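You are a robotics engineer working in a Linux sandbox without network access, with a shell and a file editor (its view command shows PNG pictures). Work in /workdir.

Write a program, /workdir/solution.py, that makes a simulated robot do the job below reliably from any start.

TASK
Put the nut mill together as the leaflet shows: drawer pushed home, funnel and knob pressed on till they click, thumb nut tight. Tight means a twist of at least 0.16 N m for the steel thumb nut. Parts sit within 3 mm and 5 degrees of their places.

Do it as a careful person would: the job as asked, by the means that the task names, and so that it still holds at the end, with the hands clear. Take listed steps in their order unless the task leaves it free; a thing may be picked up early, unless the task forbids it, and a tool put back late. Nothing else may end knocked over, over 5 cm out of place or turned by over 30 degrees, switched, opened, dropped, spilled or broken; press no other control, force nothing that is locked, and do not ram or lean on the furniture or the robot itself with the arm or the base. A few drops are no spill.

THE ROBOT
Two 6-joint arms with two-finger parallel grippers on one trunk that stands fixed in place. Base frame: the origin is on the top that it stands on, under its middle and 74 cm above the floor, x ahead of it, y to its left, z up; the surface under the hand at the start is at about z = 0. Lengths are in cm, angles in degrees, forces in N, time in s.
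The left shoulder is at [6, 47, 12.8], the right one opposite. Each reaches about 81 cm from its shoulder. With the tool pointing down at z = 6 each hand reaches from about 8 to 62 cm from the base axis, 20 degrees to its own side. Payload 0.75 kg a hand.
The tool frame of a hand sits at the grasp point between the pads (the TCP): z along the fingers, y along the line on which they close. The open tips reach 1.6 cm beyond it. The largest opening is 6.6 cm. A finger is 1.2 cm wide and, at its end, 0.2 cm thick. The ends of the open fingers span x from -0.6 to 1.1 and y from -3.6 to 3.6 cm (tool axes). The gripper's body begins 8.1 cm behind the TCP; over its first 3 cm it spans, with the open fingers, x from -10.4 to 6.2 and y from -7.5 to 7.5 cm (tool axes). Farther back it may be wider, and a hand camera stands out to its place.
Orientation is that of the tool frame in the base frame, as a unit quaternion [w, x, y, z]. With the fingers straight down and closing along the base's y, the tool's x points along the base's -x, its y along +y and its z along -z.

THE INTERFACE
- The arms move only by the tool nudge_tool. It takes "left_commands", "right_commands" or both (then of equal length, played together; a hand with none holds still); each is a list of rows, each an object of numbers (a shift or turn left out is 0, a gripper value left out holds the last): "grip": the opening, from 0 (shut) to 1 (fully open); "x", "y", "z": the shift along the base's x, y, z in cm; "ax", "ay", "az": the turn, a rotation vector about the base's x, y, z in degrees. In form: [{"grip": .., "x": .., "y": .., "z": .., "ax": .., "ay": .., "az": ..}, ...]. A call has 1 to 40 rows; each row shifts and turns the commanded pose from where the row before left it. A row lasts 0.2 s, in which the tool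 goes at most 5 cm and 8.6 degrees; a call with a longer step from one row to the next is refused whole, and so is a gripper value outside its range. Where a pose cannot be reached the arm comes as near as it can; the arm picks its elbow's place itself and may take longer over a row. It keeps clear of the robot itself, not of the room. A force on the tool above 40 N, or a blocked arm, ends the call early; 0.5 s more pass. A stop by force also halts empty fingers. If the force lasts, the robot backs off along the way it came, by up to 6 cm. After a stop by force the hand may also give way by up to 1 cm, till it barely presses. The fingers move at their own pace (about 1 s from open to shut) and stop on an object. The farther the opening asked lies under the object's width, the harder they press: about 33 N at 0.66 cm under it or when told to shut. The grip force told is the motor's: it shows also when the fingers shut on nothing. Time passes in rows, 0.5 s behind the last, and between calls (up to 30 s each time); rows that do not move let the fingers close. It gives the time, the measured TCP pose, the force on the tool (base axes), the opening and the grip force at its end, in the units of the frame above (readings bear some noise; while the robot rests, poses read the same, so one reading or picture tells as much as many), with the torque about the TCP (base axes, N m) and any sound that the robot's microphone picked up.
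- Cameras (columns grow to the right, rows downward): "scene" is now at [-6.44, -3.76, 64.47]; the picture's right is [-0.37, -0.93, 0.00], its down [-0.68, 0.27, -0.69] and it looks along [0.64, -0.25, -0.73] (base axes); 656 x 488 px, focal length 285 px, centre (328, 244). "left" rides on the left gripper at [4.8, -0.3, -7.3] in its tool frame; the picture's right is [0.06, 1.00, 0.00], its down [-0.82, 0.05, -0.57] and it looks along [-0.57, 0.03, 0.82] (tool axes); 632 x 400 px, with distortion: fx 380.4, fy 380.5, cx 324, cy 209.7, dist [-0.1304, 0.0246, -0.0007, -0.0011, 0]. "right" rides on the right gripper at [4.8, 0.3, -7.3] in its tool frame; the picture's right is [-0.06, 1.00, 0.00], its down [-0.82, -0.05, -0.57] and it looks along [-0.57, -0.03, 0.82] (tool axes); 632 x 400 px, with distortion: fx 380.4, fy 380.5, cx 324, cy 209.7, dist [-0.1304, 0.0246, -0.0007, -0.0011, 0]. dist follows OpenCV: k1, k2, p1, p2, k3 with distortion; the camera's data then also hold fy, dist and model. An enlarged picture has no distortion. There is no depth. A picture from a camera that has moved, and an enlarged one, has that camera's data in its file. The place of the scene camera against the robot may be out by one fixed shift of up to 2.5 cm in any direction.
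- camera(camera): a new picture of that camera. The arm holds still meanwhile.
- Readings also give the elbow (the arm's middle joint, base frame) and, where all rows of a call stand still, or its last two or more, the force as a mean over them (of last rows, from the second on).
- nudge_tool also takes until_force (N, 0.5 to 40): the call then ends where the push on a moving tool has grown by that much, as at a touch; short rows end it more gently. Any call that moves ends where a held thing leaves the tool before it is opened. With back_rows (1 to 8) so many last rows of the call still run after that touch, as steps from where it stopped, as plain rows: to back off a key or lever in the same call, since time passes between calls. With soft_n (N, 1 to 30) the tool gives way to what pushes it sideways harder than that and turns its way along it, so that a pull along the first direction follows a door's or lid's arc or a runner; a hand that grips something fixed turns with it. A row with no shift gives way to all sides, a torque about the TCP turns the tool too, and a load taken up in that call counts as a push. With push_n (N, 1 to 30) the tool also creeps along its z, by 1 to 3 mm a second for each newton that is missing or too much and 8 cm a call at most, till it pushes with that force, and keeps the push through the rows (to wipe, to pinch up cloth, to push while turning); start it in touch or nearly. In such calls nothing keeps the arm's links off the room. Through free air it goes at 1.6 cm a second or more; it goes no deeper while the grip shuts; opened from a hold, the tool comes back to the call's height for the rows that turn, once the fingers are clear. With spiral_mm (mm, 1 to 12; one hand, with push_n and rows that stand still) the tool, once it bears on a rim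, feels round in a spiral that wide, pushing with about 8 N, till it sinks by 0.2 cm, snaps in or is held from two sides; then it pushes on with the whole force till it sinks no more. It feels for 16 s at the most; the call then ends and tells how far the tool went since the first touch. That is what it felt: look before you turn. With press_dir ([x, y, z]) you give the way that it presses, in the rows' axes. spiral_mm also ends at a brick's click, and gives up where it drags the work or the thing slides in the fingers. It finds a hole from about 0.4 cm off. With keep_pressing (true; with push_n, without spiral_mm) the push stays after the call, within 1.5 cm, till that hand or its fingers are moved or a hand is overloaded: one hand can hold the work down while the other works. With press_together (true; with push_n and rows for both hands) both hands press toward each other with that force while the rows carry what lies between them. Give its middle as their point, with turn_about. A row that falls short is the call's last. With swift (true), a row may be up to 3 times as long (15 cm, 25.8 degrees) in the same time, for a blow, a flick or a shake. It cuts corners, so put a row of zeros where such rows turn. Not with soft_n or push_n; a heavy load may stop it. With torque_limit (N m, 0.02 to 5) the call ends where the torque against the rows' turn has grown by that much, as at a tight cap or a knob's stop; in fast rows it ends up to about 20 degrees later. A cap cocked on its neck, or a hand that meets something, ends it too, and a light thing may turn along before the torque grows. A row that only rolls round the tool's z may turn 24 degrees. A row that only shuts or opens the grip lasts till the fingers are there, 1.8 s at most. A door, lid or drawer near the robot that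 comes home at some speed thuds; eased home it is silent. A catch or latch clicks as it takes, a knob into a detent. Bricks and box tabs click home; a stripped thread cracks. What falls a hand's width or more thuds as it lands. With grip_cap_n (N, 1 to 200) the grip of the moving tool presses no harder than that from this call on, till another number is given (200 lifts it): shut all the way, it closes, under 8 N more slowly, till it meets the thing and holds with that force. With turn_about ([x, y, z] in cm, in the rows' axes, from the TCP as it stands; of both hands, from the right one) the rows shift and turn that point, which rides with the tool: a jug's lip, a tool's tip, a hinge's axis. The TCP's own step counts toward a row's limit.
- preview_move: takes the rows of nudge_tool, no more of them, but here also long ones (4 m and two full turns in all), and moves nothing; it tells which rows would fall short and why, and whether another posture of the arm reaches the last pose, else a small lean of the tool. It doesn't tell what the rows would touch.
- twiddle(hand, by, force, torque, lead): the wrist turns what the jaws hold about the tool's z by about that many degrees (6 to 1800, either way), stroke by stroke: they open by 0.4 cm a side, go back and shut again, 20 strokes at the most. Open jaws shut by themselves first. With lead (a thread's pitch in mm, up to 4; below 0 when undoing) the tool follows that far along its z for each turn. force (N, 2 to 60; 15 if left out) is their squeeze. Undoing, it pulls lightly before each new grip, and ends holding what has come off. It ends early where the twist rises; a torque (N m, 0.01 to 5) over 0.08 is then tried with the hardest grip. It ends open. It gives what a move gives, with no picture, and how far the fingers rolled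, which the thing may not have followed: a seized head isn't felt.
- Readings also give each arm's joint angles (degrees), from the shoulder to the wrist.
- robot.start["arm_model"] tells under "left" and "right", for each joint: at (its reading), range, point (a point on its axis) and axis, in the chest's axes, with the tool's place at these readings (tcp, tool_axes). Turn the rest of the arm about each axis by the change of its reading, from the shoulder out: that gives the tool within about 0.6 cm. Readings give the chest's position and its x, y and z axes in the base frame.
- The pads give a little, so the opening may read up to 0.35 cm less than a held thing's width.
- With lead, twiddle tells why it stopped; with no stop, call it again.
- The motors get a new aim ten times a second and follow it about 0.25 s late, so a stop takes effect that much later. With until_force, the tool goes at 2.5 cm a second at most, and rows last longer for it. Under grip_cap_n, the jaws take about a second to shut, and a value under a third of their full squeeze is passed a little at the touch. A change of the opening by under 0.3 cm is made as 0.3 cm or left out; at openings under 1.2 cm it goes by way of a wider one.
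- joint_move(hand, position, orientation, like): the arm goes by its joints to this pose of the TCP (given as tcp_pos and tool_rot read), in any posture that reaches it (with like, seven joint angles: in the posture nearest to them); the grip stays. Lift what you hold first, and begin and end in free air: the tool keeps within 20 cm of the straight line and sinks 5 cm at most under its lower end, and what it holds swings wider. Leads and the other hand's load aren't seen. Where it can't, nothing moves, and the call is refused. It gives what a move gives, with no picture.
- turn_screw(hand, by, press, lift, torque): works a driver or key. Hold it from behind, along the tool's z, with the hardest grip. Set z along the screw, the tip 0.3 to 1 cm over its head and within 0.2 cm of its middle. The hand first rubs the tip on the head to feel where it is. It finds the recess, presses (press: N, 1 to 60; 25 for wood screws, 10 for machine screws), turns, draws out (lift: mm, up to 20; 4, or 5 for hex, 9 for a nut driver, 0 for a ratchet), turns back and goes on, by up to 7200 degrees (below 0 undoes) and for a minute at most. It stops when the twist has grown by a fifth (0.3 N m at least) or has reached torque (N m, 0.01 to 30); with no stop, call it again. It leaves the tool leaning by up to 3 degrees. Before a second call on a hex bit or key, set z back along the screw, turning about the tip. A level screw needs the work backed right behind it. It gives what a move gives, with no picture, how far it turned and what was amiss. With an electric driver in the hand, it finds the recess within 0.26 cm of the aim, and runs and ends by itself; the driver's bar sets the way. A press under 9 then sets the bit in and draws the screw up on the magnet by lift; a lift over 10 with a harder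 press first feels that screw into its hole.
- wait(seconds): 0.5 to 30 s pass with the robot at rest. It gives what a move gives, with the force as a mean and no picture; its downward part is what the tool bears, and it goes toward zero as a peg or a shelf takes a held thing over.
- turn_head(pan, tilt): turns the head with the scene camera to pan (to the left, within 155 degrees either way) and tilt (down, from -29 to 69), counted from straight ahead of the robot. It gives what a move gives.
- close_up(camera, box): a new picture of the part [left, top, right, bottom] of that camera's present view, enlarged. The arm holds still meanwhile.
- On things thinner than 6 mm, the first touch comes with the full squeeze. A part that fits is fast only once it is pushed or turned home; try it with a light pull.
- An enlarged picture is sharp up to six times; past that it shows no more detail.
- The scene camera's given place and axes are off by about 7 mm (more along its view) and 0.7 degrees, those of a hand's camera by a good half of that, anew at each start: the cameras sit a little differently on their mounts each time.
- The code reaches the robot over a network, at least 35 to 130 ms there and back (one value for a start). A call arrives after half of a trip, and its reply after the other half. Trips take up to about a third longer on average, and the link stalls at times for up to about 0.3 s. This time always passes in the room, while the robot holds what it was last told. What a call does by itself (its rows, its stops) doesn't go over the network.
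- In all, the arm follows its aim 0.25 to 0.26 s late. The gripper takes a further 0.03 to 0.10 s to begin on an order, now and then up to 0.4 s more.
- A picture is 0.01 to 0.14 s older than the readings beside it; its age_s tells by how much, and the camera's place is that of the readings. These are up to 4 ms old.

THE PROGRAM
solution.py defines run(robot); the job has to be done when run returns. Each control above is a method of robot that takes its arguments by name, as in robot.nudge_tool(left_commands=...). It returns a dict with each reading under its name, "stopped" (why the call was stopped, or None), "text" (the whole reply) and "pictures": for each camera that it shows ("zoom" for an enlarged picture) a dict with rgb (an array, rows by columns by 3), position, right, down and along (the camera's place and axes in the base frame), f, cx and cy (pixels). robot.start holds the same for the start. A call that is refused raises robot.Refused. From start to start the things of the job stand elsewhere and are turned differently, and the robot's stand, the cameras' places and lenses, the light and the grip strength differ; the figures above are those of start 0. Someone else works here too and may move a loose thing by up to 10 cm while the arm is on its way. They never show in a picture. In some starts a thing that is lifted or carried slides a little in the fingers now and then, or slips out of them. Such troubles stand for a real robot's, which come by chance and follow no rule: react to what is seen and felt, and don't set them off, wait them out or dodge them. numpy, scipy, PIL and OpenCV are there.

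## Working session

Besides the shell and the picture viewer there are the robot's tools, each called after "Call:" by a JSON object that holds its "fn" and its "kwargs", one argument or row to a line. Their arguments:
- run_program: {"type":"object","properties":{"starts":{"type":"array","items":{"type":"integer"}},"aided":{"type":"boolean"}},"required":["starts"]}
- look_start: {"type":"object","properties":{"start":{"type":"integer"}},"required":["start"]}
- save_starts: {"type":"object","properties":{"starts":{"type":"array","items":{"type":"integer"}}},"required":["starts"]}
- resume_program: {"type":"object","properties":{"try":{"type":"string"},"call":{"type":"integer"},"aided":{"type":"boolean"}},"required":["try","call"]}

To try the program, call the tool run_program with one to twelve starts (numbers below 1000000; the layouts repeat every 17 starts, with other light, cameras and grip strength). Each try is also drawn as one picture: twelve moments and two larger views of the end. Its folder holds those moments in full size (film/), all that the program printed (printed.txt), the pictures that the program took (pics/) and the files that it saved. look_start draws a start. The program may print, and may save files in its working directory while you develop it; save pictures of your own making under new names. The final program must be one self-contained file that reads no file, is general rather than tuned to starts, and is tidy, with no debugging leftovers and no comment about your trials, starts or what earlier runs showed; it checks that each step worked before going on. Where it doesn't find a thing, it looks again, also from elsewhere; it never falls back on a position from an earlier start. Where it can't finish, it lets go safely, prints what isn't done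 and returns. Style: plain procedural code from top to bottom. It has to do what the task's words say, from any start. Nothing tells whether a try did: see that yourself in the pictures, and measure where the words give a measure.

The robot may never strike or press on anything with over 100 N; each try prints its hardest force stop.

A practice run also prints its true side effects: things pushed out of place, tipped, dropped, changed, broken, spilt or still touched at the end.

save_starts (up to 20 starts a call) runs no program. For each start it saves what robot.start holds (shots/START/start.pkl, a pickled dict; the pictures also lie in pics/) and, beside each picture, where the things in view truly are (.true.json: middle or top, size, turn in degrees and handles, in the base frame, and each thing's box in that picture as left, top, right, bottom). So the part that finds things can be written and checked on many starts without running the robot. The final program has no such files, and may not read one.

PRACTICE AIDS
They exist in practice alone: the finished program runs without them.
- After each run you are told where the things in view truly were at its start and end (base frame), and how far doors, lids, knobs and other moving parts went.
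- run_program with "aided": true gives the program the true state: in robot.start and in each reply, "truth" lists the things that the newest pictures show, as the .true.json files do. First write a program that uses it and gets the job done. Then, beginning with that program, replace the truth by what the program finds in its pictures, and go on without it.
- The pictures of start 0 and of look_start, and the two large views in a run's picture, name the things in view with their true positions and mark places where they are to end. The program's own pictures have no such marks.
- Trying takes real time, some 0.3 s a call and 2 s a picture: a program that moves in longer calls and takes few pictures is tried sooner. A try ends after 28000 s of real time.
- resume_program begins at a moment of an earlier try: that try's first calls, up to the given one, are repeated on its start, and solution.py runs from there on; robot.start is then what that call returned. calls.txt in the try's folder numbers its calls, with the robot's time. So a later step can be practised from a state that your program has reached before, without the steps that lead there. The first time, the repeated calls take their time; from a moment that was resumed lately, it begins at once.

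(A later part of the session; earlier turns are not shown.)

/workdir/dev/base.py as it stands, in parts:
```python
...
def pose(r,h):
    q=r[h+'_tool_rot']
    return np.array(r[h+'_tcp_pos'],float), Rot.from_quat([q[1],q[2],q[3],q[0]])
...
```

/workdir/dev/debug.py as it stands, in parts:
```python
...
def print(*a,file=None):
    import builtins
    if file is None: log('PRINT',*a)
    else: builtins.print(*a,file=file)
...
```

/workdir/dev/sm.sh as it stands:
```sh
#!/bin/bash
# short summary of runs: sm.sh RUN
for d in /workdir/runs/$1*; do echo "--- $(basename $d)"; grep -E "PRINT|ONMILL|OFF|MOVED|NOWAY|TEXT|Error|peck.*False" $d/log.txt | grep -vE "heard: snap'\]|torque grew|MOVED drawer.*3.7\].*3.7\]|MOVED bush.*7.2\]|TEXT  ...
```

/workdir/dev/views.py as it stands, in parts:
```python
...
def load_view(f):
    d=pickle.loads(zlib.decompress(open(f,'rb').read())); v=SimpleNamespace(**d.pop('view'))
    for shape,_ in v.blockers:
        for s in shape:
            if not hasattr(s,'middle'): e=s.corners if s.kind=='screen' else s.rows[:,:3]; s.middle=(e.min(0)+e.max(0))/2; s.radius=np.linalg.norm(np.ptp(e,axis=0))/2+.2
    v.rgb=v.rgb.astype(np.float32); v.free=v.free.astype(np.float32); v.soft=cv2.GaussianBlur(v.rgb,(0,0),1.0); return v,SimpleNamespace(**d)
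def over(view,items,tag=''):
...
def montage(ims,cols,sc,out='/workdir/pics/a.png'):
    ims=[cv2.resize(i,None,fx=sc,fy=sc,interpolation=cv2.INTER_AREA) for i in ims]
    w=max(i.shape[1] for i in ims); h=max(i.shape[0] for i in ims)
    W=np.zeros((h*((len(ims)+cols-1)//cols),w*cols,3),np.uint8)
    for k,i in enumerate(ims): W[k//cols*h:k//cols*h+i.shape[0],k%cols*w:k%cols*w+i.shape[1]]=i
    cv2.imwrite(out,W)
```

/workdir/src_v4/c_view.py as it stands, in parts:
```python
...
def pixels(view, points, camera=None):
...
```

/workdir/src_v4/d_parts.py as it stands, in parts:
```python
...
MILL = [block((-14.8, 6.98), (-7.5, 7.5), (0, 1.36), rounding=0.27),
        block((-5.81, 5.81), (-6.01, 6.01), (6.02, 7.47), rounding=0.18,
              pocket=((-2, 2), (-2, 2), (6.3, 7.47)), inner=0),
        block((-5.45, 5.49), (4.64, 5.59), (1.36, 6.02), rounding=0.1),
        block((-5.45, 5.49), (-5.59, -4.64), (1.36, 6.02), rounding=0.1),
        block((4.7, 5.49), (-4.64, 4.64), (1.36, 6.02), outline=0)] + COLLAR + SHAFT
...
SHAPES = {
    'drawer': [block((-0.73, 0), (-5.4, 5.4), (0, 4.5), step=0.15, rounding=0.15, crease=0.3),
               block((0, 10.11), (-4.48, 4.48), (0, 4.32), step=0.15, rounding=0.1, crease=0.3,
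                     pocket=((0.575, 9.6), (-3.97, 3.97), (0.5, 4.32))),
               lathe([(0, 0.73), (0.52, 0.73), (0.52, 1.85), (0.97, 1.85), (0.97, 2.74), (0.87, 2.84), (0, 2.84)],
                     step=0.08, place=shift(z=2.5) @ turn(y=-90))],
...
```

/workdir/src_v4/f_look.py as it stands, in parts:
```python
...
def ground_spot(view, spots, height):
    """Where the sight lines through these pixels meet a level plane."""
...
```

```bash
cd /workdir; dev/sm.sh 041 | grep -v "dropped on purpose" | grep -v MOVED | cut -c1-140
```

```text
--- 041_start60
[106] nudge_tool TEXT None ['heard: thud']
[107] PRINT EXP dropped drawer row 11 tool 25.41 -9.63 15.83
[124] PRINT EXP lies drawer true [31.3 -4.3 2.3] tilt 0 | est (array([31.4, -4.1, 2. ]), 0)
[250] nudge_tool TEXT None ['heard: thud']
[251] PRINT EXP dropped ring row 5 tool 39.88 -11.08 23.50
[268] PRINT EXP lies ring true [42.4 -8.1 1.5] tilt 0 | est (array([42.5, -8. , 1.3]), 0)
[322] PRINT Trying again:  in row 6 (left hand): the held thing left the tool.
[428] nudge_tool TEXT None ['heard: thud']
[429] PRINT EXP dropped funnel row 11 tool 36.93 -26.29 29.54
[442] OFF funnel -2.07 2.31 7.10 78.70 -4.01 0.00
[442] PRINT EXP lies funnel true [ 48.9 -42.1 4.6] tilt 73 | est (array([ 48.8, -42.1, 4.7]), 73)
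[532] PRINT EXP dropped crank row 3 tool 26.18 -36.98 8.50
[546] PRINT EXP lies crank true [ 29.8 -37.6 1.1] tilt 0 | est (array([ 29.7, -37.6, 1.1]), 0)
[723] PRINT EXP dropped knob row 5 tool 19.13 -17.57 9.52
[732] OFF knob -1.32 0.94 0.88 85.16 10.00 -0.00
[732] PRINT EXP lies knob true [ 22.8 -29.8 1.6] tilt 180 | est (array([ 22.7, -29.9, 1.3]), 76)
[732] NOWAY relay knob 0.6
[732] NOWAY relay knob 0.15
[732] NOWAY relay knob -0.3
[732] PRINT Trying again: the knob is out of reach.
[739] NOWAY relay knob 0.6
[739] NOWAY relay knob 0.15
[739] NOWAY relay knob -0.3
[739] PRINT Trying again: the knob is out of reach.
[746] NOWAY relay knob 0.6
[746] NOWAY relay knob 0.15
[746] NOWAY relay knob -0.3
[746] PRINT Trying again: the knob is out of reach.
[753] NOWAY relay knob 0.6
[753] NOWAY relay knob 0.15
[753] NOWAY relay knob -0.3
[753] PRINT Trying again: the knob is out of reach.
[760] NOWAY relay knob 0.6
[760] NOWAY relay knob 0.15
[760] NOWAY relay knob -0.3
[760] PRINT Trying again: the knob is out of reach.
[767] NOWAY relay knob 0.6
[767] NOWAY relay knob 0.15
[767] NOWAY relay knob -0.3
[767] PRINT Trying again: the knob is out of reach.
[774] NOWAY relay knob 0.6
[774] NOWAY relay knob 0.15
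[774] NOWAY relay knob -0.3
[774] PRINT Trying again: the knob is out of reach.
[781] NOWAY relay knob 0.6
[781] NOWAY relay knob 0.15
[781] NOWAY relay knob -0.3
[781] PRINT Trying again: the knob is out of reach.
[788] NOWAY relay knob 0.6
[788] NOWAY relay knob 0.15
[788] NOWAY relay knob -0.3
[788] PRINT Trying again: the knob is out of reach.
[790] PRINT Not done: the knob could not be put in its place; not fitted: knob.
[785] SEAT knob None sup 0.84 3.64 -13.10 -14.31 59.63 -50.82 13.50 true ('1.69 -14.42 -15.41 -90.00', 180) o 155
--- 041_start61
[178] PRINT Trying again: the bush is not in the hand.
[446] nudge_tool TEXT None ['heard: thud']
[447] PRINT EXP dropped washer row 9 tool 32.58 -41.48 18.57
[460] PRINT EXP lies washer true [ 27.5 -46.9 0.4] tilt 0 | est (array([ 27.2, -46.9, 0.4]), 0)
[504] nudge_tool TEXT None ['heard: thud']
[505] PRINT EXP dropped nut row 5 tool 33.31 -34.98 23.39
[517] PRINT EXP lies nut true [ 25.9 -28.1 0.8] tilt 180 | est (array([ 25.7, -28. , 0.8]), 180)
      2 [610] PRINT Trying again: the nut is out of reach.
[757] PRINT Trying again:  in row 5 (right hand): the held thing left the tool.
      2 [866] PRINT Trying again: the nut is out of reach.
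[1034] PRINT Trying again:  in row 5 (right hand): the held thing left the tool.
      3 [1160] PRINT Trying again: the nut is out of reach.
[1374] PRINT Not done: the nut could not be put in its place; not fitted: nut, knob.
--- 041_start62
[49] OFF ring -0.00 0.21 -0.23 0.00 0.00 -32.95
[117] PRINT EXP dropped cone row 3 tool 39.87 8.69 13.54
[137] ONMILL 137 cpu 9 {} o 16
[137] PRINT EXP lies cone true [39.6 9.1 4.3] tilt 0 | est None
[150] nudge_tool TEXT None ['heard: thud']
[151] PRINT EXP dropped drawer row 6 tool 18.46 -7.78 17.50
[170] ONMILL 170 cpu 13 {} o 24
[170] PRINT EXP lies drawer true [23.1 2.8 2.3] tilt 0 | est (array([23.1, 2.8, 2. ]), 0)
[250] nudge_tool TEXT None ['heard: thud']
[251] PRINT EXP dropped bush row 9 tool 38.51 -11.41 23.72
[270] ONMILL 270 cpu 18 {} o 40
[270] PRINT EXP lies bush true [ 50.8 -31.8 0.7] tilt 90 | est None
[300] OFF cone -2.23 14.00 0.68 -16.04 17.41 43.59
[331] PRINT Trying again: the bush cannot be found.
[351] ONMILL 351 cpu 22 {} o 60
[356] OFF cone -7.88 -26.70 1.59 98.35 -5.91 -14.91
[405] PRINT Trying again: the bush cannot be found.
[425] ONMILL 425 cpu 16 {} o 80
[454] OFF cone -2.39 14.45 0.68 -0.04 23.27 20.13
[485] PRINT Trying again: the bush cannot be found.
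[505] ONMILL 505 cpu 17 {} o 100
[535] OFF cone -2.27 14.49 0.70 -13.81 19.85 43.17
[565] PRINT Trying again: the bush cannot be found.
[585] ONMILL 585 cpu 12 {} o 120
[614] OFF cone -2.44 14.29 0.71 -11.52 21.83 -31.09
[644] PRINT Trying again: the bush cannot be found.
[664] ONMILL 664 cpu 11 {} o 140
[693] OFF cone -2.43 14.46 0.70 -6.90 22.70 -14.42
[723] PRINT Trying again: the bush cannot be found.
[743] ONMILL 743 cpu 12 {} o 160
[774] OFF cone -2.45 14.55 0.69 4.76 23.40 35.52
[804] PRINT Trying again: the bush cannot be found.
[824] ONMILL 824 cpu 14 {} o 180
[855] OFF cone -2.19 14.28 0.69 -14.90 18.92 44.26
[885] PRINT Trying again: the bush cannot be found.
[905] ONMILL 905 cpu 13 {} o 200
[935] OFF cone -2.19 13.92 0.69 -2.83 23.51 28.55
[966] PRINT Trying again: the bush cannot be found.
[970] PRINT Not done: the bush could not be put in its place; not fitted: bush, ring, cone, funnel, crank, washer, nut, knob.
--- 041_start63
[92] PRINT EXP dropped ring row 2 tool 36.50 0.03 9.03
[108] PRINT EXP lies ring true [43. -3.5 1.5] tilt 0 | est (array([43.3, -3.4, 1.2]), 0)
[124] nudge_tool TEXT None ['heard: thud']
[125] PRINT EXP dropped washer row 6 tool 45.16 -12.68 18.42
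[142] OFF washer -4.35 -0.46 -6.62 0.00 0.00 -0.00
[142] PRINT EXP lies washer true [ 47.8 -12.6 7.1] tilt 0 | est (array([48.9, -8.4, 0.4]), 0)
[155] PRINT EXP dropped knob row 2 tool 47.58 -21.64 16.16
[174] ONMILL 174 cpu 8 {} o 26
[174] PRINT EXP lies knob true [ 47.4 -21.9 1.6] tilt 0 | est None
[427] OFF knob 1.43 2.02 2.25 -106.46 -100.74 -0.00
[467] nudge_tool TEXT None ['heard: thud']
[468] PRINT EXP dropped funnel row 5 tool 36.33 -34.06 28.91
[483] PRINT EXP lies funnel true [ 41.3 -35.7 3.2] tilt 0 | est (array([ 41.2, -35.8, 3.2]), 0)
[630] PRINT EXP dropped nut row 4 tool 13.79 -34.90 8.54
[642] PRINT EXP lies nut true [ 13.3 -35.4 0.8] tilt 0 | est (array([ 13.3, -35.4, 0.7]), 0)
      5 [648] nudge_tool TEXT None ["right hand out of reach, approached as far as the arm can: row 1 (row 1: the arm would meet the robot's
[653] PRINT Trying again: the fingers met something on their way to the nut.
[866] PRINT The nut mill is assembled.
[866] SEAT knob -0.06 sup 0.89 -0.06 -0.05 0.02 -0.03 -0.37 -79.42 true ('0.09 0.05 -0.21 71.00', 4) o 132
--- 041_start64
[110] nudge_tool TEXT None ['heard: thud']
[111] PRINT EXP dropped nut row 8 tool 45.45 -18.49 22.92
[132] PRINT EXP lies nut true [ 49.1 -28.2 0.8] tilt 0 | est (array([ 49. , -28.2, 0.8]), 0)
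[148] PRINT Trying again: the drawer is not in the hand.
[268] nudge_tool TEXT None ['heard: thud']
[269] PRINT EXP dropped bush row 5 tool 19.87 2.51 18.62
[285] OFF bush -0.08 0.61 1.10 84.57 -35.81 -0.00
[285] PRINT EXP lies bush true [19.1 1.6 0.7] tilt 90 | est (array([19. , 1.7, 0.8]), 90)
[468] nudge_tool TEXT None ['heard: thud']
[469] PRINT EXP dropped funnel row 12 tool 34.45 -21.69 29.68
[483] OFF funnel 1.20 -2.88 7.85 -18.32 -82.62 -0.00
[483] PRINT EXP lies funnel true [ 34. -40.4 4.5] tilt 73 | est (array([ 33.9, -40.4, 4.6]), 73)
[578] PRINT Trying again:  in row 6 (right hand): the held thing left the tool.
[594] ONMILL 594 cpu 9 {} o 81
[655] OFF crank 41.49 -39.23 1.07 15.50 7.09 42.56
[657] NOWAY relay crank 0.6
[657] NOWAY relay crank 0.15
[657] NOWAY relay crank -0.3
[657] PRINT Trying again: the crank is out of reach.
[671] ONMILL 671 cpu 11 {} o 100
[682] OFF crank -10.01 -18.68 2.86 39.85 -7.91 -53.25
[684] NOWAY relay crank 0.6
[684] NOWAY relay crank 0.15
[684] NOWAY relay crank -0.3
[684] PRINT Trying again: the crank is out of reach.
[698] ONMILL 698 cpu 9 {} o 109
[708] OFF crank -11.67 -19.67 1.47 32.42 -10.68 -37.96
[710] NOWAY relay crank 0.6
[710] NOWAY relay crank 0.15
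[710] NOWAY relay crank -0.3
[710] PRINT Trying again: the crank is out of reach.
[724] ONMILL 724 cpu 13 {} o 118
[734] OFF crank -11.68 -19.57 1.54 32.47 -9.47 -41.05
[736] NOWAY relay crank 0.6
[736] NOWAY relay crank 0.15
[736] NOWAY relay crank -0.3
[736] PRINT Trying again: the crank is out of reach.
[749] OFF crank 9.89 -35.54 1.72 41.57 -12.99 -39.32
KeyError: 'crank'
--- 041_start65
[78] PRINT Trying again: the crank is not where it was.
[136] nudge_tool TEXT None ['heard: thud']
[137] PRINT EXP dropped washer row 11 tool 41.40 -20.53 26.34
[157] ONMILL 157 cpu 5 {} o 21
[157] PRINT EXP lies washer true [ 48.5 -20.8 0.4] tilt 180 | est None
[173] PRINT EXP dropped drawer row 9 tool 18.19 -20.38 18.44
[191] OFF drawer 9.75 -14.83 0.43 -0.46 -14.79 21.47
[192] ONMILL 192 cpu 5 {} o 29
[192] PRINT EXP lies drawer true [18.1 1.2 2.3] tilt 0 | est (array([ 20.3, -14.9, 3.5]), 15)
[264] nudge_tool TEXT None ['heard: thud']
[265] PRINT EXP dropped bush row 10 tool 42.26 -15.70 24.04
[284] ONMILL 284 cpu 19 {} o 45
[284] PRINT EXP lies bush true [ 47.3 -12.1 0.5] tilt 0 | est None
[288] OFF washer -17.96 1.52 1.29 100.66 22.84 -0.00
[338] PRINT Trying again: the bush cannot be found.
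[358] ONMILL 358 cpu 17 {} o 65
[372] OFF bush -2.01 4.41 0.01 -0.00 -0.00 -0.00
[395] NOWAY relay bush 0.6
[395] NOWAY relay bush 0.15
[395] NOWAY relay bush -0.3
[395] PRINT Trying again: the bush is out of reach.
[410] NOWAY relay bush 0.6
[410] NOWAY relay bush 0.15
[410] NOWAY relay bush -0.3
[410] PRINT Trying again: the bush is out of reach.
[423] NOWAY relay bush 0.6
[423] NOWAY relay bush 0.15
[423] NOWAY relay bush -0.3
[423] PRINT Trying again: the bush is out of reach.
[436] NOWAY relay bush 0.6
[436] NOWAY relay bush 0.15
[436] NOWAY relay bush -0.3
[436] PRINT Trying again: the bush is out of reach.
[449] NOWAY relay bush 0.6
[449] NOWAY relay bush 0.15
[449] NOWAY relay bush -0.3
[449] PRINT Trying again: the bush is out of reach.
[462] NOWAY relay bush 0.6
[462] NOWAY relay bush 0.15
[462] NOWAY relay bush -0.3
[462] PRINT Trying again: the bush is out of reach.
[475] NOWAY relay bush 0.6
[475] NOWAY relay bush 0.15
[475] NOWAY relay bush -0.3
[475] PRINT Trying again: the bush is out of reach.
[488] NOWAY relay bush 0.6
[488] NOWAY relay bush 0.15
[488] NOWAY relay bush -0.3
[488] PRINT Trying again: the bush is out of reach.
[490] PRINT Not done: the bush could not be put in its place; not fitted: bush, ring, cone, funnel, crank, washer, nut, knob.
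--- 041_start66
[86] PRINT EXP dropped ring row 4 tool 42.79 -2.76 12.85
[104] PRINT EXP lies ring true [42.4 -7. 1.5] tilt 0 | est (array([42.8, -7.1, 1.2]), 0)
[119] nudge_tool TEXT None ['heard: thud']
[120] PRINT EXP dropped washer row 7 tool 41.75 -10.26 18.58
[139] PRINT EXP lies washer true [ 47.7 -16.7 0.4] tilt 0 | est (array([ 47.7, -16.8, 0.4]), 0)
[156] PRINT EXP dropped drawer row 5 tool 21.25 1.48 10.16
[173] PRINT EXP lies drawer true [25.5 1.9 2.3] tilt 0 | est (array([25.8, 2. , 2. ]), 0)
[285] nudge_tool TEXT None ['heard: thud']
[286] PRINT EXP dropped bush row 5 tool 41.14 18.72 18.23
[302] PRINT EXP lies bush true [41.3 19.7 0.5] tilt 0 | est (array([41.6, 19.7, 0.5]), 0)
[440] PRINT EXP dropped cone row 4 tool 38.46 11.31 13.37
[456] PRINT EXP lies cone true [37.8 12.6 4.3] tilt 0 | est (array([38.1, 12.7, 4.2]), 0)
[561] PRINT EXP dropped funnel row 4 tool 41.35 -38.28 12.51
[575] PRINT EXP lies funnel true [ 43.3 -33.5 3.2] tilt 0 | est (array([ 43.2, -33.6, 3.1]), 0)
[642] PRINT Trying again: the crank is not in the hand.
[738] PRINT EXP dropped nut row 2 tool 37.00 -45.05 15.97
[749] OFF nut -2.13 3.55 -4.90 5.91 -179.90 -0.00
[749] PRINT EXP lies nut true [ 36.7 -45.1 7.4] tilt 1 | est (array([ 35.5, -49.1, 0.8]), 180)
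[868] PRINT Trying again: the nut is out of reach.
[921] PRINT Trying again:  in row 6 (right hand): the held thing left the tool.
      3 [1032] PRINT Trying again: the nut is out of reach.
[1375] PRINT Trying again:  in row 6 (right hand): the held thing left the tool.
      3 [1419] nudge_tool TEXT None ["right hand out of reach, approached as far as the arm can: row 1 (row 1: the arm would meet the robot'
[1423] PRINT Trying again: the fingers met something on their way to the nut.
      2 [1531] PRINT Trying again: the nut is out of reach.
[1638] PRINT Not done: the nut could not be put in its place; not fitted: nut, knob.
--- 041_start67
[124] nudge_tool TEXT None ["right hand out of reach, approached as far as the arm can: row 21 (row 21: the arm would meet the robot's body;
[150] PRINT Looking again: the cone cannot be found.
ValueError: cannot reshape array of size 0 into shape (0,newaxis,2)
--- 041_start68
[147] PRINT EXP dropped bush row 3 tool 33.64 13.21 8.15
[163] PRINT EXP lies bush true [33.2 13.4 0.5] tilt 0 | est (array([33.2, 13.6, 0.5]), 0)
[245] PRINT EXP dropped ring row 3 tool 48.83 9.70 10.40
[261] PRINT EXP lies ring true [47.6 11. 1.5] tilt 0 | est (array([47.9, 11.2, 1.2]), 0)
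[336] PRINT EXP dropped cone row 2 tool 36.52 9.62 13.41
[350] OFF cone -1.09 -4.05 2.84 -59.19 -103.79 -15.60
[350] PRINT EXP lies cone true [38.5 19.9 1.3] tilt 94 | est (array([38.4, 20. , 1.4]), 95)
[587] nudge_tool TEXT None ['heard: thud']
[588] PRINT EXP dropped nut row 11 tool 34.25 -19.28 22.07
[602] ONMILL 602 cpu 9 {'nut': ('-10.74 -4.54 1.38', 0)} o 88
[602] PRINT EXP lies nut true [ 27.4 -22. 2.2] tilt 0 | est (array([ 27.3, -22. , 2.2]), 0)
[742] nudge_tool TEXT None ['heard: thud']
[743] PRINT EXP dropped knob row 11 tool 36.61 -26.98 23.76
[752] ONMILL 752 cpu 11 {} o 109
[752] PRINT EXP lies knob true [ 51.4 -27.6 1.6] tilt 180 | est None
[761] PRINT Trying again: the knob is not where it was.
[770] ONMILL 770 cpu 6 {} o 119
[779] PRINT Trying again: the knob needs another hold.
[779] NOWAY relay knob 0.6
[779] NOWAY relay knob 0.15
[779] NOWAY relay knob -0.3
[779] PRINT Trying again: the knob is out of reach.
[787] NOWAY relay knob 0.6
[787] NOWAY relay knob 0.15
[787] NOWAY relay knob -0.3
[787] PRINT Trying again: the knob is out of reach.
[793] NOWAY relay knob 0.6
[793] NOWAY relay knob 0.15
[793] NOWAY relay knob -0.3
[793] PRINT Trying again: the knob is out of reach.
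[799] NOWAY relay knob 0.6
[799] NOWAY relay knob 0.15
[799] NOWAY relay knob -0.3
[799] PRINT Trying again: the knob is out of reach.
[805] NOWAY relay knob 0.6
[805] NOWAY relay knob 0.15
[805] NOWAY relay knob -0.3
[805] PRINT Trying again: the knob is out of reach.
[811] NOWAY relay knob 0.6
[811] NOWAY relay knob 0.15
[811] NOWAY relay knob -0.3
[811] PRINT Trying again: the knob is out of reach.
[817] NOWAY relay knob 0.6
[817] NOWAY relay knob 0.15
[817] NOWAY relay knob -0.3
[817] PRINT Trying again: the knob is out of reach.
[819] PRINT Not done: the knob could not be put in its place; not fitted: knob.
[815] SEAT knob None sup 0.0 2.53 13.89 -14.64 32.69 -74.75 -35.17 true ('-0.39 13.71 -15.41 123.00', 180) o 157
--- 041_start69
[88] PRINT EXP dropped cone row 3 tool 22.60 -4.89 16.68
[106] OFF cone 0.40 -4.32 2.93 -39.78 -106.08 -4.51
[106] PRINT EXP lies cone true [ 14.9 -16.4 1.3] tilt 94 | est (array([ 14.8, -16.3, 1.4]), 95)
[119] PRINT Trying again:  in row 28 (right hand): the held thing left the tool.
[137] OFF cone -0.86 3.86 2.85 94.35 -27.41 43.37
[155] PRINT EXP dropped crank row 11 tool 45.05 -14.31 15.30
[174] PRINT EXP lies crank true [ 46.4 -12.2 1.1] tilt 0 | est (array([ 46.4, -12.2, 1.1]), 0)
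[206] PRINT Trying again:  in row 6 (right hand): the held thing left the tool.
[306] nudge_tool TEXT None ['heard: thud']
[307] PRINT EXP dropped bush row 12 tool 36.30 -8.46 19.58
[323] PRINT EXP lies bush true [36.4 -7.1 0.5] tilt 0 | est (array([36.3, -7. , 0.5]), 0)
[477] PRINT Trying again: the cone is not where it was.
[492] OFF cone -1.11 4.15 2.83 94.70 -26.62 44.11
[744] peck nut False 1.18
[847] nudge_tool TEXT None ['heard: thud']
[848] PRINT EXP dropped knob row 8 tool 36.61 -38.48 20.70
[857] OFF knob -0.86 1.27 0.85 82.03 -4.75 -0.00
[857] PRINT EXP lies knob true [ 30.3 -42.8 1.6] tilt 180 | est (array([ 30.1, -42.8, 1.3]), 76)
[882] PRINT Trying again: the knob is not where it was.
[891] OFF knob -0.96 1.21 1.75 81.71 -5.88 -0.00
[916] PRINT Trying again: the knob needs another hold.
[998] PRINT The nut mill is assembled.
[998] SEAT knob -0.04 sup 0.95 -0.01 -0.21 -0.00 -0.19 0.31 158.80 true ('0.02 -0.10 -0.21 129.00', 4) o 157
--- 041_start70
[79] PRINT EXP dropped knob row 4 tool 10.63 -14.85 9.93
[96] PRINT EXP lies knob true [ 10.4 -15.3 1.6] tilt 0 | est (array([ 10.4, -15.1, 1.7]), 0)
[130] nudge_tool TEXT None ['heard: thud']
[131] PRINT EXP dropped drawer row 9 tool 16.70 -7.74 17.48
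[148] PRINT EXP lies drawer true [16.2 -4.2 2.9] tilt 8 | est (array([16.2, -4. , 2.9]), 8)
[260] PRINT EXP dropped ring row 4 tool 36.97 11.65 9.78
[276] PRINT EXP lies ring true [36.9 11.3 1.5] tilt 0 | est (array([37.3, 11.4, 1.2]), 0)
[425] nudge_tool TEXT None ['heard: thud']
[426] PRINT EXP dropped funnel row 10 tool 35.70 -25.58 29.67
[441] PRINT EXP lies funnel true [ 41. -36.6 3.2] tilt 0 | est (array([ 40.9, -36.7, 3.1]), 0)
[549] nudge_tool TEXT None ['heard: thud']
[550] PRINT EXP dropped washer row 7 tool 30.95 -5.61 24.14
[564] PRINT EXP lies washer true [30.7 -6.9 0.4] tilt 0 | est (array([30.7, -6.8, 0.4]), 0)
[781] PRINT The nut mill is assembled.
[781] SEAT knob -0.07 sup 0.93 -0.01 0.01 -0.01 -0.66 -0.40 80.06 true ('0.02 0.16 -0.21 -160.00', 4) o 118
--- 041_start71
[69] PRINT Trying again: the nut is not where it was.
[102] nudge_tool TEXT None ['heard: thud']
[103] PRINT EXP dropped drawer row 6 tool 21.77 -4.15 14.62
[120] PRINT EXP lies drawer true [23.3 2.1 2.3] tilt 0 | est (array([23.4, 2.2, 2. ]), 0)
[192] nudge_tool TEXT None ['heard: thud']
[193] PRINT EXP dropped bush row 7 tool 34.39 2.47 11.13
[210] PRINT EXP lies bush true [38.5 6.7 0.5] tilt 0 | est (array([38.5, 6.8, 0.5]), 0)
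[336] PRINT EXP dropped cone row 10 tool 13.95 -8.53 11.87
[351] PRINT EXP lies cone true [22.2 -4.4 4.3] tilt 0 | est (array([22.2, -4.4, 4.3]), 0)
[420] PRINT EXP dropped funnel row 3 tool 32.94 -35.08 12.98
[433] PRINT EXP lies funnel true [ 37.4 -38.1 3.2] tilt 0 | est (array([ 37.2, -38.2, 3.2]), 0)
[496] PRINT EXP dropped crank row 2 tool 22.86 -37.31 7.04
[509] PRINT EXP lies crank true [ 22.9 -33. 1.1] tilt 0 | est (array([ 22.7, -33.1, 1.1]), 0)
[608] PRINT EXP dropped nut row 2 tool 3.32 -21.89 6.78
[620] PRINT EXP lies nut true [ 3.3 -22.1 0.8] tilt 0 | est (array([ 3.1, -22. , 0.7]), 0)
[784] PRINT The nut mill is assembled.
[784] SEAT knob -0.05 sup 0.86 -0.08 -0.03 0.03 -0.26 0.23 100.18 true ('0.04 0.10 -0.21 -122.00', 4) o 124
```

```bash
cd /workdir && cut -c1-230 runs/041_start67/log.txt | head -90
```

```text
[12] clutter 3215 o 1
[35] cal right 9 -0.02 -0.01 -0.05 0.20 -0.38 -0.00 0.41 -0.08 0.46 -0.21 0.25 0.47 0.04 0.24 0.31 0.89 -1.10 -1.56 1.63 0.76 -0.14
[50] spot scene 40 cpu 11 ['drawer 0.77@41(25,5)', 'bush 0.59@41(24,0)', 'funnel 0.79@42(40,-40)', 'crank 0.96@44(4,-32)', 'ring 0.90@45(34,5)', 'bush 0.60@46(25,-45)', 'knob 0.92@46(25,-46)', 'washer 0.93@47(21,-33)', 'nut 0.51@4
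[50] clutter 2941 o 3
[67] cal left 6 -1.39 0.04 0.02 0.00 -0.11 0.03 0.07 0.30 -0.29 -0.02 -0.15 0.09 1.48 0.36 -0.30 -2.92 -1.85 5.17 0.00 -0.00 -0.00
[75] spot right 72 cpu 1 [] missing ['cone'] o 4
[84] spot right 79 cpu 2 [] missing ['cone'] o 5
[90] spot right 87 cpu 1 [] missing ['cone'] o 6
[96] spot right 93 cpu 1 [] missing ['cone'] o 7
[101] spot right 99 cpu 1 [] missing ['cone'] o 8
[105] spot right 105 cpu 0 [] missing ['cone'] o 9
[109] spot right 109 cpu 0 [] missing ['cone'] o 10
[116] spot right 113 cpu 1 [] missing ['cone'] o 11
[122] spot left 120 cpu 1 [] missing ['cone'] o 12
[124] nudge_tool TEXT None ["right hand out of reach, approached as far as the arm can: row 21 (row 21: the arm would meet the robot's body; short by 0.9 cm and 4.0 degrees)"]
[128] spot right 126 cpu 2 ['cone 0.54@127(0,8)'] missing ['cone'] o 13
[133] spot right 132 cpu 0 [] missing ['cone'] o 14
[139] spot right 136 cpu 1 [] missing ['cone'] o 15
[144] spot right 143 cpu 0 [] missing ['cone'] o 16
[150] spot right 148 cpu 1 [] missing ['cone'] o 17
[150] PRINT Looking again: the cone cannot be found.
[161] clutter 3217 o 18
[181] cal right 9 -0.02 -0.01 -0.07 0.18 -0.43 -0.00 0.40 -0.08 0.47 -0.23 0.25 0.47 0.04 0.40 0.13 0.89 -1.07 -1.55 1.68 0.83 -0.16
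[196] spot scene 186 cpu 11 ['drawer 0.77@187(25,5)', 'funnel 0.84@188(40,-40)', 'crank 0.95@190(4,-32)', 'ring 0.88@191(34,5)', 'washer 0.51@191(41,11)', 'bush 0.59@192(25,-45)', 'knob 0.94@192(25,-45)', 'washer 0.92@193(21,-33)'
[196] clutter 2957 o 20
[210] cal left 6 -1.32 0.07 -0.02 0.01 -0.03 0.03 0.07 0.30 -0.30 -0.03 -0.16 0.09 1.45 0.12 -0.03 -2.87 -1.99 5.14 0.00 -0.00 -0.00
[218] spot right 215 cpu 1 [] missing ['cone'] o 21
[226] spot right 222 cpu 2 [] missing ['cone'] o 22
[232] spot right 229 cpu 1 [] missing ['cone'] o 23
[238] spot right 235 cpu 2 [] missing ['cone'] o 24
[242] spot right 241 cpu 0 [] missing ['cone'] o 25
[245] spot right 245 cpu 0 [] missing ['cone'] o 26
[249] spot right 249 cpu 0 [] missing ['cone'] o 27
[252] h(job, list(SEATS))
    ~~~~~~^^^^^^^^^^^^^^^^^^
  File "solution.py", line 1511, in search
    spot_parts(job, view, lambda points: hand_view(arm, points, most=2.0))
    ~~~~~~~~~~^^^^^^^^^^^^^^^^^^^^^^^^^^^^^^^^^^^^^^^^^^^^^^^^^^^^^^^^^^^^
  File "solution.py", line 2337, in g
    r=f(*a,**k)
  File "solution.py", line 1384, in spot_parts
    tone = tones(view, silhouette(view, view.blockers + things_in_sight(job), 0.35) | (view.free < 1))
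  File "solution.py", line 1236, in tones
    table = colours(logs, spots)
  File "solution.py", line 310, in colours
    grid = np.asarray(spots, np.float32).reshape(len(spots), -1, 2)
ValueError: cannot reshape array of size 0 into shape (0,newaxis,2)
```

```bash
cd /workdir && cat dev/ov.py dev/views.py dev/jobs.py dev/load.py
```

```text
import sys,cv2,numpy as np,glob
# usage: ov.py rundir cols scale ids...   (o-number overlays, or pNNN for pics/NNN_*.png, fN for film)
d,cols,sc=glob.glob('/workdir/runs/'+sys.argv[1]+'*')[0],int(sys.argv[2]),float(sys.argv[3]); ims=[]
for a in sys.argv[4:]:
    if '-' in a: ids=range(int(a.split('-')[0]),int(a.split('-')[1])+1)
    else: ids=[a]
    for i in ids:
        f=d+'/o%03d.jpg'%int(i) if str(i)[0].isdigit() else glob.glob(d+'/pics/%03d_*.png'%int(i[1:]))[0] if i[0]=='p' else sorted(glob.glob(d+'/film/*'))[int(i[1:])]
        im=cv2.imread(f)
        if im is not None: ims.append(cv2.resize(im,None,fx=sc,fy=sc,interpolation=cv2.INTER_AREA if sc<1 else cv2.INTER_CUBIC))
w=max(i.shape[1] for i in ims); h=max(i.shape[0] for i in ims)
W=np.zeros((h*((len(ims)+cols-1)//cols),w*cols,3),np.uint8)
for k,i in enumerate(ims): W[k//cols*h:k//cols*h+i.shape[0],k%cols*w:k%cols*w+i.shape[1]]=i
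cv2.imwrite('/workdir/pics/a.png',W)
exec(open('/workdir/dev/load.py').read())
import zlib
np.set_printoptions(precision=2, suppress=True, linewidth=220)
def load_view(f):
    d=pickle.loads(zlib.decompress(open(f,'rb').read())); v=SimpleNamespace(**d.pop('view'))
    for shape,_ in v.blockers:
        for s in shape:
            if not hasattr(s,'middle'): e=s.corners if s.kind=='screen' else s.rows[:,:3]; s.middle=(e.min(0)+e.max(0))/2; s.radius=np.linalg.norm(np.ptp(e,axis=0))/2+.2
    v.rgb=v.rgb.astype(np.float32); v.free=v.free.astype(np.float32); v.soft=cv2.GaussianBlur(v.rgb,(0,0),1.0); return v,SimpleNamespace(**d)
def over(view,items,tag=''):
    im=np.clip(255*(view.rgb/255)**.75,0,255).astype(np.uint8)
    for shape,pose in items:
        e=visible_edges(view,shape,pose,gap=4)
        if len(e.point)<1: continue
        find_edges(e,3); m,t=misfit(e,e.spots,1.0)
        for u,mm,tt in zip(e.spots,m,t):
            x,y=np.round(u).astype(int); im[y:y+2,x:x+2]=(0,255,0) if abs(mm)<1.5 and tt>.02 else (255,0,255)
    cv2.putText(im,tag,(3,16),0,.55,(255,255,0),1); return im[...,::-1].copy()
def montage(ims,cols,sc,out='/workdir/pics/a.png'):
    ims=[cv2.resize(i,None,fx=sc,fy=sc,interpolation=cv2.INTER_AREA) for i in ims]
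    w=max(i.shape[1] for i in ims); h=max(i.shape[0] for i in ims)
    W=np.zeros((h*((len(ims)+cols-1)//cols),w*cols,3),np.uint8)
    for k,i in enumerate(ims): W[k//cols*h:k//cols*h+i.shape[0],k%cols*w:k%cols*w+i.shape[1]]=i
    cv2.imwrite(out,W)
exec(open('/workdir/dev/views.py').read())
import base64
def get_job(run,tag,k=0):
    f=sorted(glob.glob('/workdir/runs/%s/job_%s_*.txt'%(run,tag)),key=lambda s:int(s.split('_')[-1][:-4]))[k]
    job,truth,calls=pickle.loads(zlib.decompress(base64.b64decode(open(f).read()))); job.margin=.6; job.upset=False; job.specks=getattr(job,'specks',ROBOT_POINTS); job.mirages=getattr(job,'mirages',defaultdict(list)); return job
def why(arm,pose,width,job):
    a=angles_for(arm,pose); h=hand_hulls(width,job.margin)
    if overreach(arm,a): return 'range %s el %.0f'%(np.round(a),links(arm,a)[0][1,3])
    out={}
    for n,p in [('mill',moved(job.mill,MILL_POINTS)),('clutter',job.clutter)]+[(n,moved(p,POINTS[n])) for n,p in job.place.items()]:
        c=clearance(arm,a,h,p,low=True)
        if c<1: out[n]=round(float(c),2)
    return out if len(out)<9 else 'wall/table'
def get_calls(run):
    f=open('/workdir/runs/%s/calls.pkl'%run,'rb'); C=[None]
    while 1:
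        try: C.append(pickle.load(f))
        except EOFError: return C
def trace(job,run,a,b,hand='right'):
    arm=getattr(job,hand)
    for i,(c,k,r) in list(enumerate(get_calls(run)[1:],1))[a-1:b]:
        if c=='nudge_tool' and hand+'_commands' in k:
            job.reply=r; rows=k[hand+'_commands']; d=np.array([sum(x.get(n,0) for x in rows) for n in 'xyz'])
            print(i,len(rows),d,moved(tool(arm),(0,0,TIP)),np.array(r[hand+'_wrist_force']).round(),opening(arm),why(arm,tool(arm),opening(arm),job))
import glob,pickle,time,sys,json
for f in sorted(glob.glob('/workdir/src/*.py')): exec(compile(open(f).read(),f,'exec'))
exec(open('/workdir/dev/vis.py').read().split('\n',2)[2])
```

```bash
cd /workdir && grep "spot scene" runs/041_start67/log.txt | cut -c1-600; python3 dev/ov.py 041_start67 2 1 2 p43 4 5; ls runs/041_start67/pics | sed -n 1,200p | grep png | tr '\n' ' ' | cut -c1-900
```

```text
[50] spot scene 40 cpu 11 ['drawer 0.77@41(25,5)', 'bush 0.59@41(24,0)', 'funnel 0.79@42(40,-40)', 'crank 0.96@44(4,-32)', 'ring 0.90@45(34,5)', 'bush 0.60@46(25,-45)', 'knob 0.92@46(25,-46)', 'washer 0.93@47(21,-33)', 'nut 0.51@47(20,-32)', 'bush 1.00@48(41,10)', 'cone 0.53@49(53,-22)', 'nut 0.98@49(47,-17)'] missing ['cone'] o 2
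[196] spot scene 186 cpu 11 ['drawer 0.77@187(25,5)', 'funnel 0.84@188(40,-40)', 'crank 0.95@190(4,-32)', 'ring 0.88@191(34,5)', 'washer 0.51@191(41,11)', 'bush 0.59@192(25,-45)', 'knob 0.94@192(25,-45)', 'washer 0.92@193(21,-33)', 'cone 0.54@194(53,-22)', 'nut 1.00@194(47,-17)', 'bush 1.00@195(41,10)'] missing ['cone'] o 19
000_left.png 000_right.png 000_scene.png 010_scene.png 011_zoom.png 012_zoom.png 013_scene.png 014_scene.png 018_right.png 020_right.png 023_right.png 026_right.png 029_right.png 033_right.png 037_right.png 040_right.png 043_right.png 046_right.png 049_zoom.png 050_scene.png 051_scene.png 052_zoom.png 053_zoom.png 054_zoom.png 055_zoom.png 056_zoom.png 058_zoom.png 059_zoom.png 060_zoom.png 061_zoom.png 062_zoom.png 063_zoom.png 067_left.png 069_left.png 072_left.png 076_left.png 080_left.png 083_left.png 085_left.png 092_right.png 093_zoom.png 094_zoom.png 095_zoom.png 100_right.png 101_zoom.png 102_zoom.png 103_zoom.png 104_zoom.png 105_zoom.png 109_right.png 110_zoom.png 111_zoom.png 112_zoom.png 115_right.png 116_zoom.png 118_zoom.png 119_zoom.png 122_right.png 123_zoom.png 124_zoom.png 129_right.png 134_right.png 139_right.png 140_zoom.png 141_zoom.png 142_zoom.png 146_left.png 148_
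```

View /workdir/pics/a.png

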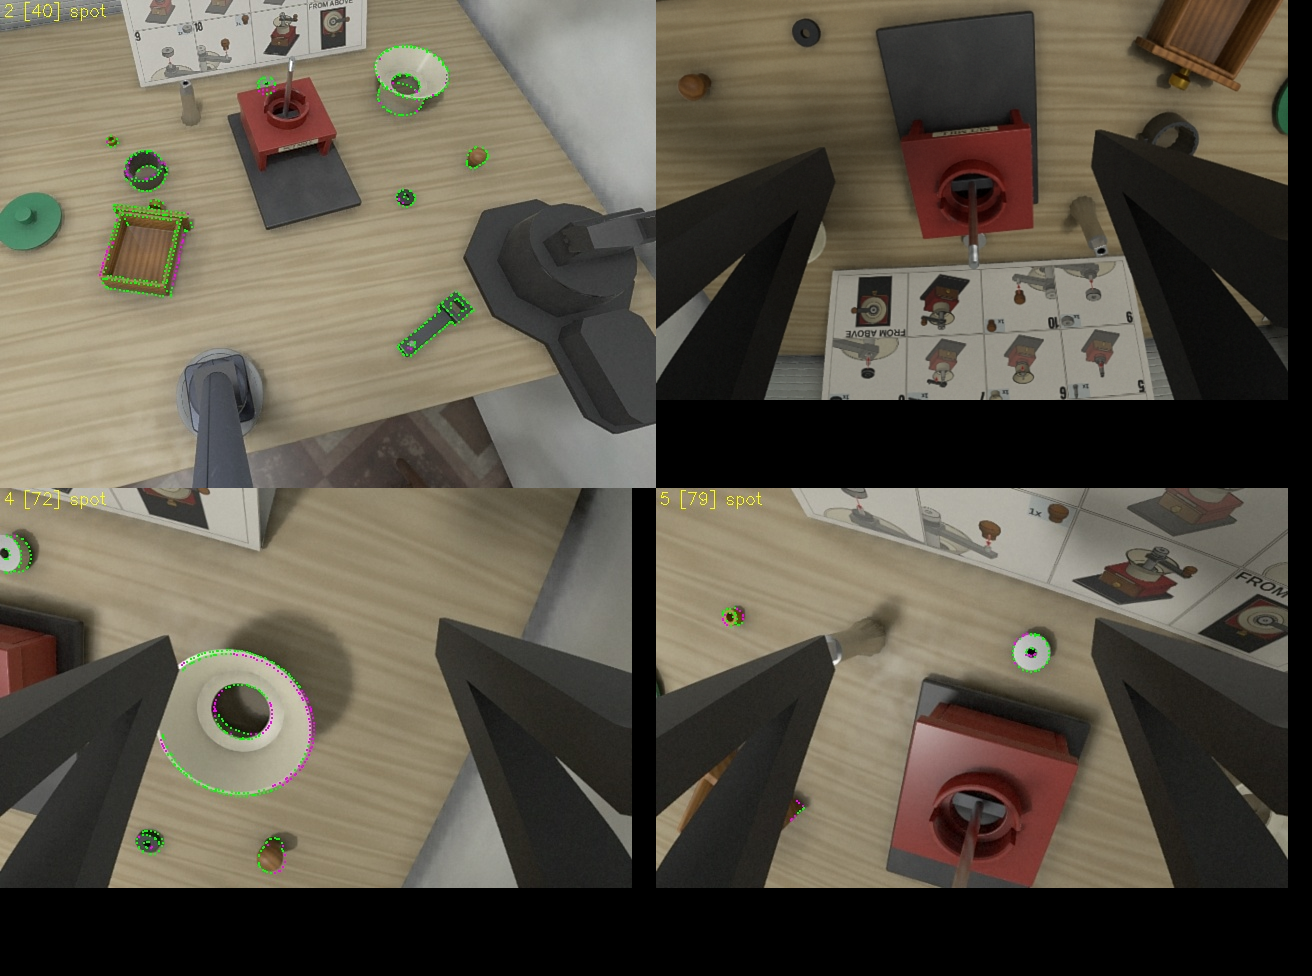

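```bash
cd /workdir && grep -nE "^\[(57[0-9]|58[0-9]|59[0-9]|6[0-5][0-9])\]" runs/041_start64/log.txt | grep -vE " g | advance| settle" | cut -c1-260 | head -30; grep -E "^\[(13[0-9]|27[0-9]|30[0-9])\]" runs/041_start62/log.txt | cut -c1-260
```

```text
362:[571] fit_near crank 0.86 303 0.26 0.27 0.06 -2.04 o 76
366:[578] nudge_tool TEXT stopped in row 6 (right hand): the held thing left the tool; the commanded pose is now the measured one ['stopped in row 6 (right hand): the held thing left the tool; the commanded pose is now the measured one']
367:[578] PRINT Trying again: the right arm was stopped: stopped in row 6 (right hand): the held thing left the tool; the commanded pose is now the measured one.
368:[584] mill scene True 0.93 884 -0.01 0.00 0.00 o 77
369:[585] mill scene True 0.93 882 -0.00 -0.00 -0.01 o 78
370:[585] SEAT crank None sup 0.16 0.00 0.00 0.00 0.00 0.00 0.00 true ('23.13 -7.16 -15.54 -143.00', 90) o 79
371:[593] spot scene 589 cpu 9 [] missing ['crank'] o 80
372:[594] ONMILL 594 cpu 9 {} o 81
373:[594] clutter 2916 o 82
374:[594] ===== crank t 954.8 1035
375:[599] spot right 597 cpu 7 [] missing ['crank'] o 83
376:[605] spot right 602 cpu 9 [] missing ['crank'] o 84
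377:[609] spot right 608 cpu 5 [] missing ['crank'] o 85
378:[614] spot right 612 cpu 4 [] missing ['crank'] o 86
379:[619] spot right 617 cpu 7 [] missing ['crank'] o 87
380:[624] spot right 623 cpu 3 [] missing ['crank'] o 88
381:[630] spot left 628 cpu 2 [] missing ['crank'] o 89
382:[635] spot right 634 cpu 1 [] missing ['crank'] o 90
383:[639] spot right 638 cpu 1 [] missing ['crank'] o 91
384:[642] spot right 642 cpu 0 [] missing ['crank'] o 92
385:[650] spot right 646 cpu 11 ['crank 0.50@648(54,-18)', 'crank 0.53@650(28,-40)'] missing ['crank'] o 93
386:[655] spot right 654 cpu 3 ['crank 0.77@655(35,16)'] missing [] o 94
387:[655] OFF crank 41.49 -39.23 1.07 15.50 7.09 42.56
388:[657] clutter 2920 o 95
389:[657] NOWAY relay crank 0.6
390:[657] NOWAY relay crank 0.15
391:[657] NOWAY relay crank -0.3
392:[657] PRINT Trying again: the crank is out of reach.
[136] spot scene 132 cpu 12 [] missing ['cone'] o 15
[137] ONMILL 137 cpu 9 {} o 16
[137] clutter 2932 o 17
[137] PRINT EXP lies cone true [39.6  9.1  4.3] tilt 0 | est None
[137] ===== drawer t 271.2 319
[137] take right drawer cost 0.0 [79. 49. 49.  1. 81. -3.]
[139] fit_near drawer 0.8 690 0.02 -0.10 0.10 0.06 o 18
[270] ONMILL 270 cpu 18 {} o 40
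[270] clutter 2931 o 41
[270] PRINT EXP lies bush true [ 50.8 -31.8   0.7] tilt 90 | est None
[270] ===== bush t 510.1 716
[276] spot right 273 cpu 9 ['cone 0.60@274(52,-16)', 'bush 0.52@276(55,-33)'] missing ['bush', 'cone'] o 42
[300] spot right 299 cpu 4 ['cone 0.66@300(28,18)'] missing ['bush'] o 47
[300] OFF cone -2.23 14.00 0.68 -16.04 17.41 43.59
[304] spot right 304 cpu 0 [] missing ['bush'] o 48
[307] spot right 307 cpu 0 [] missing ['bush'] o 49
```

```bash
cd /workdir && python3 - <<'E'
exec(open('dev/views.py').read())
ims=[]
for r,i in (('041_start64',590),('041_start64',650),('041_start64',655),('041_start62',273),('041_start62',276),('041_start62',300)):
    f=glob.glob('runs/%s/v%04d.pkz'%(r,i))
    if not f: print('no',r,i); continue
    v,d=load_view(f[0]); ims.append(over(v,[],'%s %d'%(r,i)))
montage(ims,3,.7)
E
```

```text
(no output)
```

View /workdir/pics/a.png

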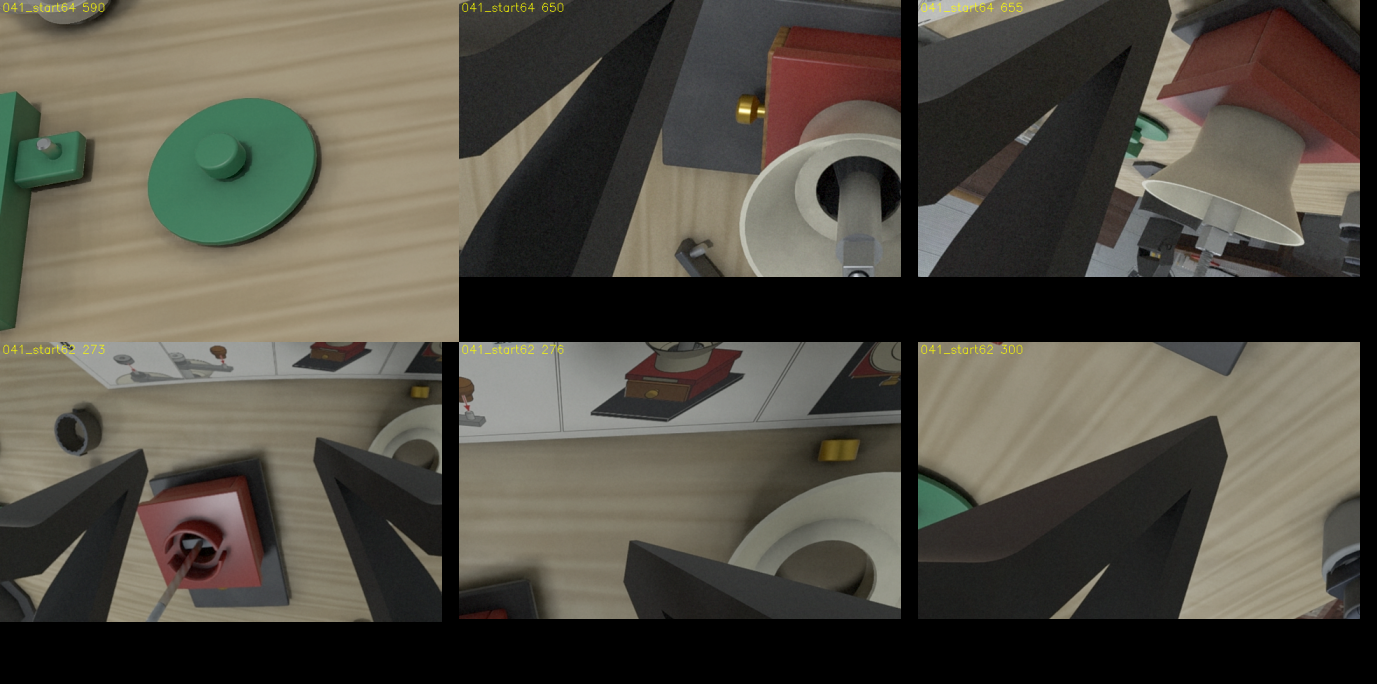

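```bash
cd /workdir && python3 - <<'E'
exec(open('dev/views.py').read())
v,d=load_view('runs/041_start62/v0276.pkz')
print(v.pose[:3,3], d.truth['bush'], d.mill[:3,3], d.truth['mill']['centre'])
print(pixels(v,np.array([[50.8,-31.8,.7],[55,-33,.7]])), v.size, v.focal, v.centre)
print(ground_spot(v,[(543,155)],.8), d.patch.mean(0))
ims=[over(v,[(SHAPES[n],p) for n,p in d.place.items()]+[(MILL,d.mill)])]
v,d=load_view('runs/041_start62/v0273.pkz')
ims.append(over(v,[(SHAPES[n],p) for n,p in d.place.items()]+[(MILL,d.mill)]))
montage(ims,2,1)
E
grep -E "bush" runs/041_start62/log.txt | cut -c1-200 | sed -n 1,30p
```

```text
[ 51.28 -19.42  30.69] {'name': 'brass bush', 'centre': [51.0, -31.4, 0.7], 'size': [1.6, 1.6, 1.0], 'yaw': -91.0, 'tilt': 90, 'foot_top_z': [-0.3, 1.8]} [35.19 -9.59  0.  ] [31.3, -10.2, 9.2]
[[537.49 156.48]
 [606.92  24.12]] [632 396] [654.8 654.8] [ 18.6 411.8]
[[ 50.85 -31.93   0.8 ]] [ 54.65 -32.86  -0.  ]
[49] spot scene 40 cpu 11 ['drawer 0.80@41(17,10)', 'ring 0.76@43(47,9)', 'cone 0.90@43(40,9)', 'washer 0.52@43(46,11)', 'crank 0.78@44(25,-34)', 'funnel 0.83@45(44,-31)', 'cone 0.54@45(54,-31)', 'kno
[74] spot right 70 cpu 1 ['bush 0.87@73(47,-11)'] missing ['cone'] o 4
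[234] ===== bush t 471.9 567
[234] take right bush cost 0.0 [41. 47. 57.  1. 76. -6.]
[237] fit_near bush 0.86 360 0.03 0.07 0.02 0.00 o 34
[249] grip bush w 1.48 0.83 365 -0.02 0.00 -0.03 0.06 0.16 0.00 o 35
[251] PRINT EXP dropped bush row 9 tool 38.51 -11.41 23.72
[257] SEAT bush None sup 0.34 0.00 0.00 0.00 0.00 0.00 0.00 true ('10.53 -25.09 -7.00 -104.00', 90) o 38
[269] spot scene 265 cpu 17 [] missing ['bush', 'cone'] o 39
[270] PRINT EXP lies bush true [ 50.8 -31.8   0.7] tilt 90 | est None
[270] ===== bush t 510.1 716
[276] spot right 273 cpu 9 ['cone 0.60@274(52,-16)', 'bush 0.52@276(55,-33)'] missing ['bush', 'cone'] o 42
[284] spot right 279 cpu 25 [] missing ['bush', 'cone'] o 43
[287] spot right 287 cpu 0 [] missing ['bush', 'cone'] o 44
[291] spot right 290 cpu 6 [] missing ['bush', 'cone'] o 45
[296] spot right 294 cpu 4 [] missing ['bush', 'cone'] o 46
[300] spot right 299 cpu 4 ['cone 0.66@300(28,18)'] missing ['bush'] o 47
[304] spot right 304 cpu 0 [] missing ['bush'] o 48
[307] spot right 307 cpu 0 [] missing ['bush'] o 49
[314] spot right 310 cpu 11 ['bush 0.83@312(57,-31)', 'bush 0.84@313(57,-31)'] missing ['bush'] o 50
[317] spot right 317 cpu 0 [] missing ['bush'] o 51
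[320] spot right 320 cpu 0 [] missing ['bush'] o 52
[324] spot left 324 cpu 0 [] missing ['bush'] o 53
[328] spot right 328 cpu 0 [] missing ['bush'] o 54
[331] spot right 331 cpu 0 [] missing ['bush'] o 55
[331] PRINT Trying again: the bush cannot be found.
[337] SEAT bush None sup 0.34 0.00 0.00 0.00 0.00 0.00 0.00 true ('10.53 -25.09 -7.00 -104.00', 90) o 58
[350] spot scene 346 cpu 16 [] missing ['bush', 'cone'] o 59
[351] ===== bush t 738.0 1114
[356] spot right 354 cpu 7 ['cone 0.71@355(52,-16)'] missing ['bush'] o 62
```

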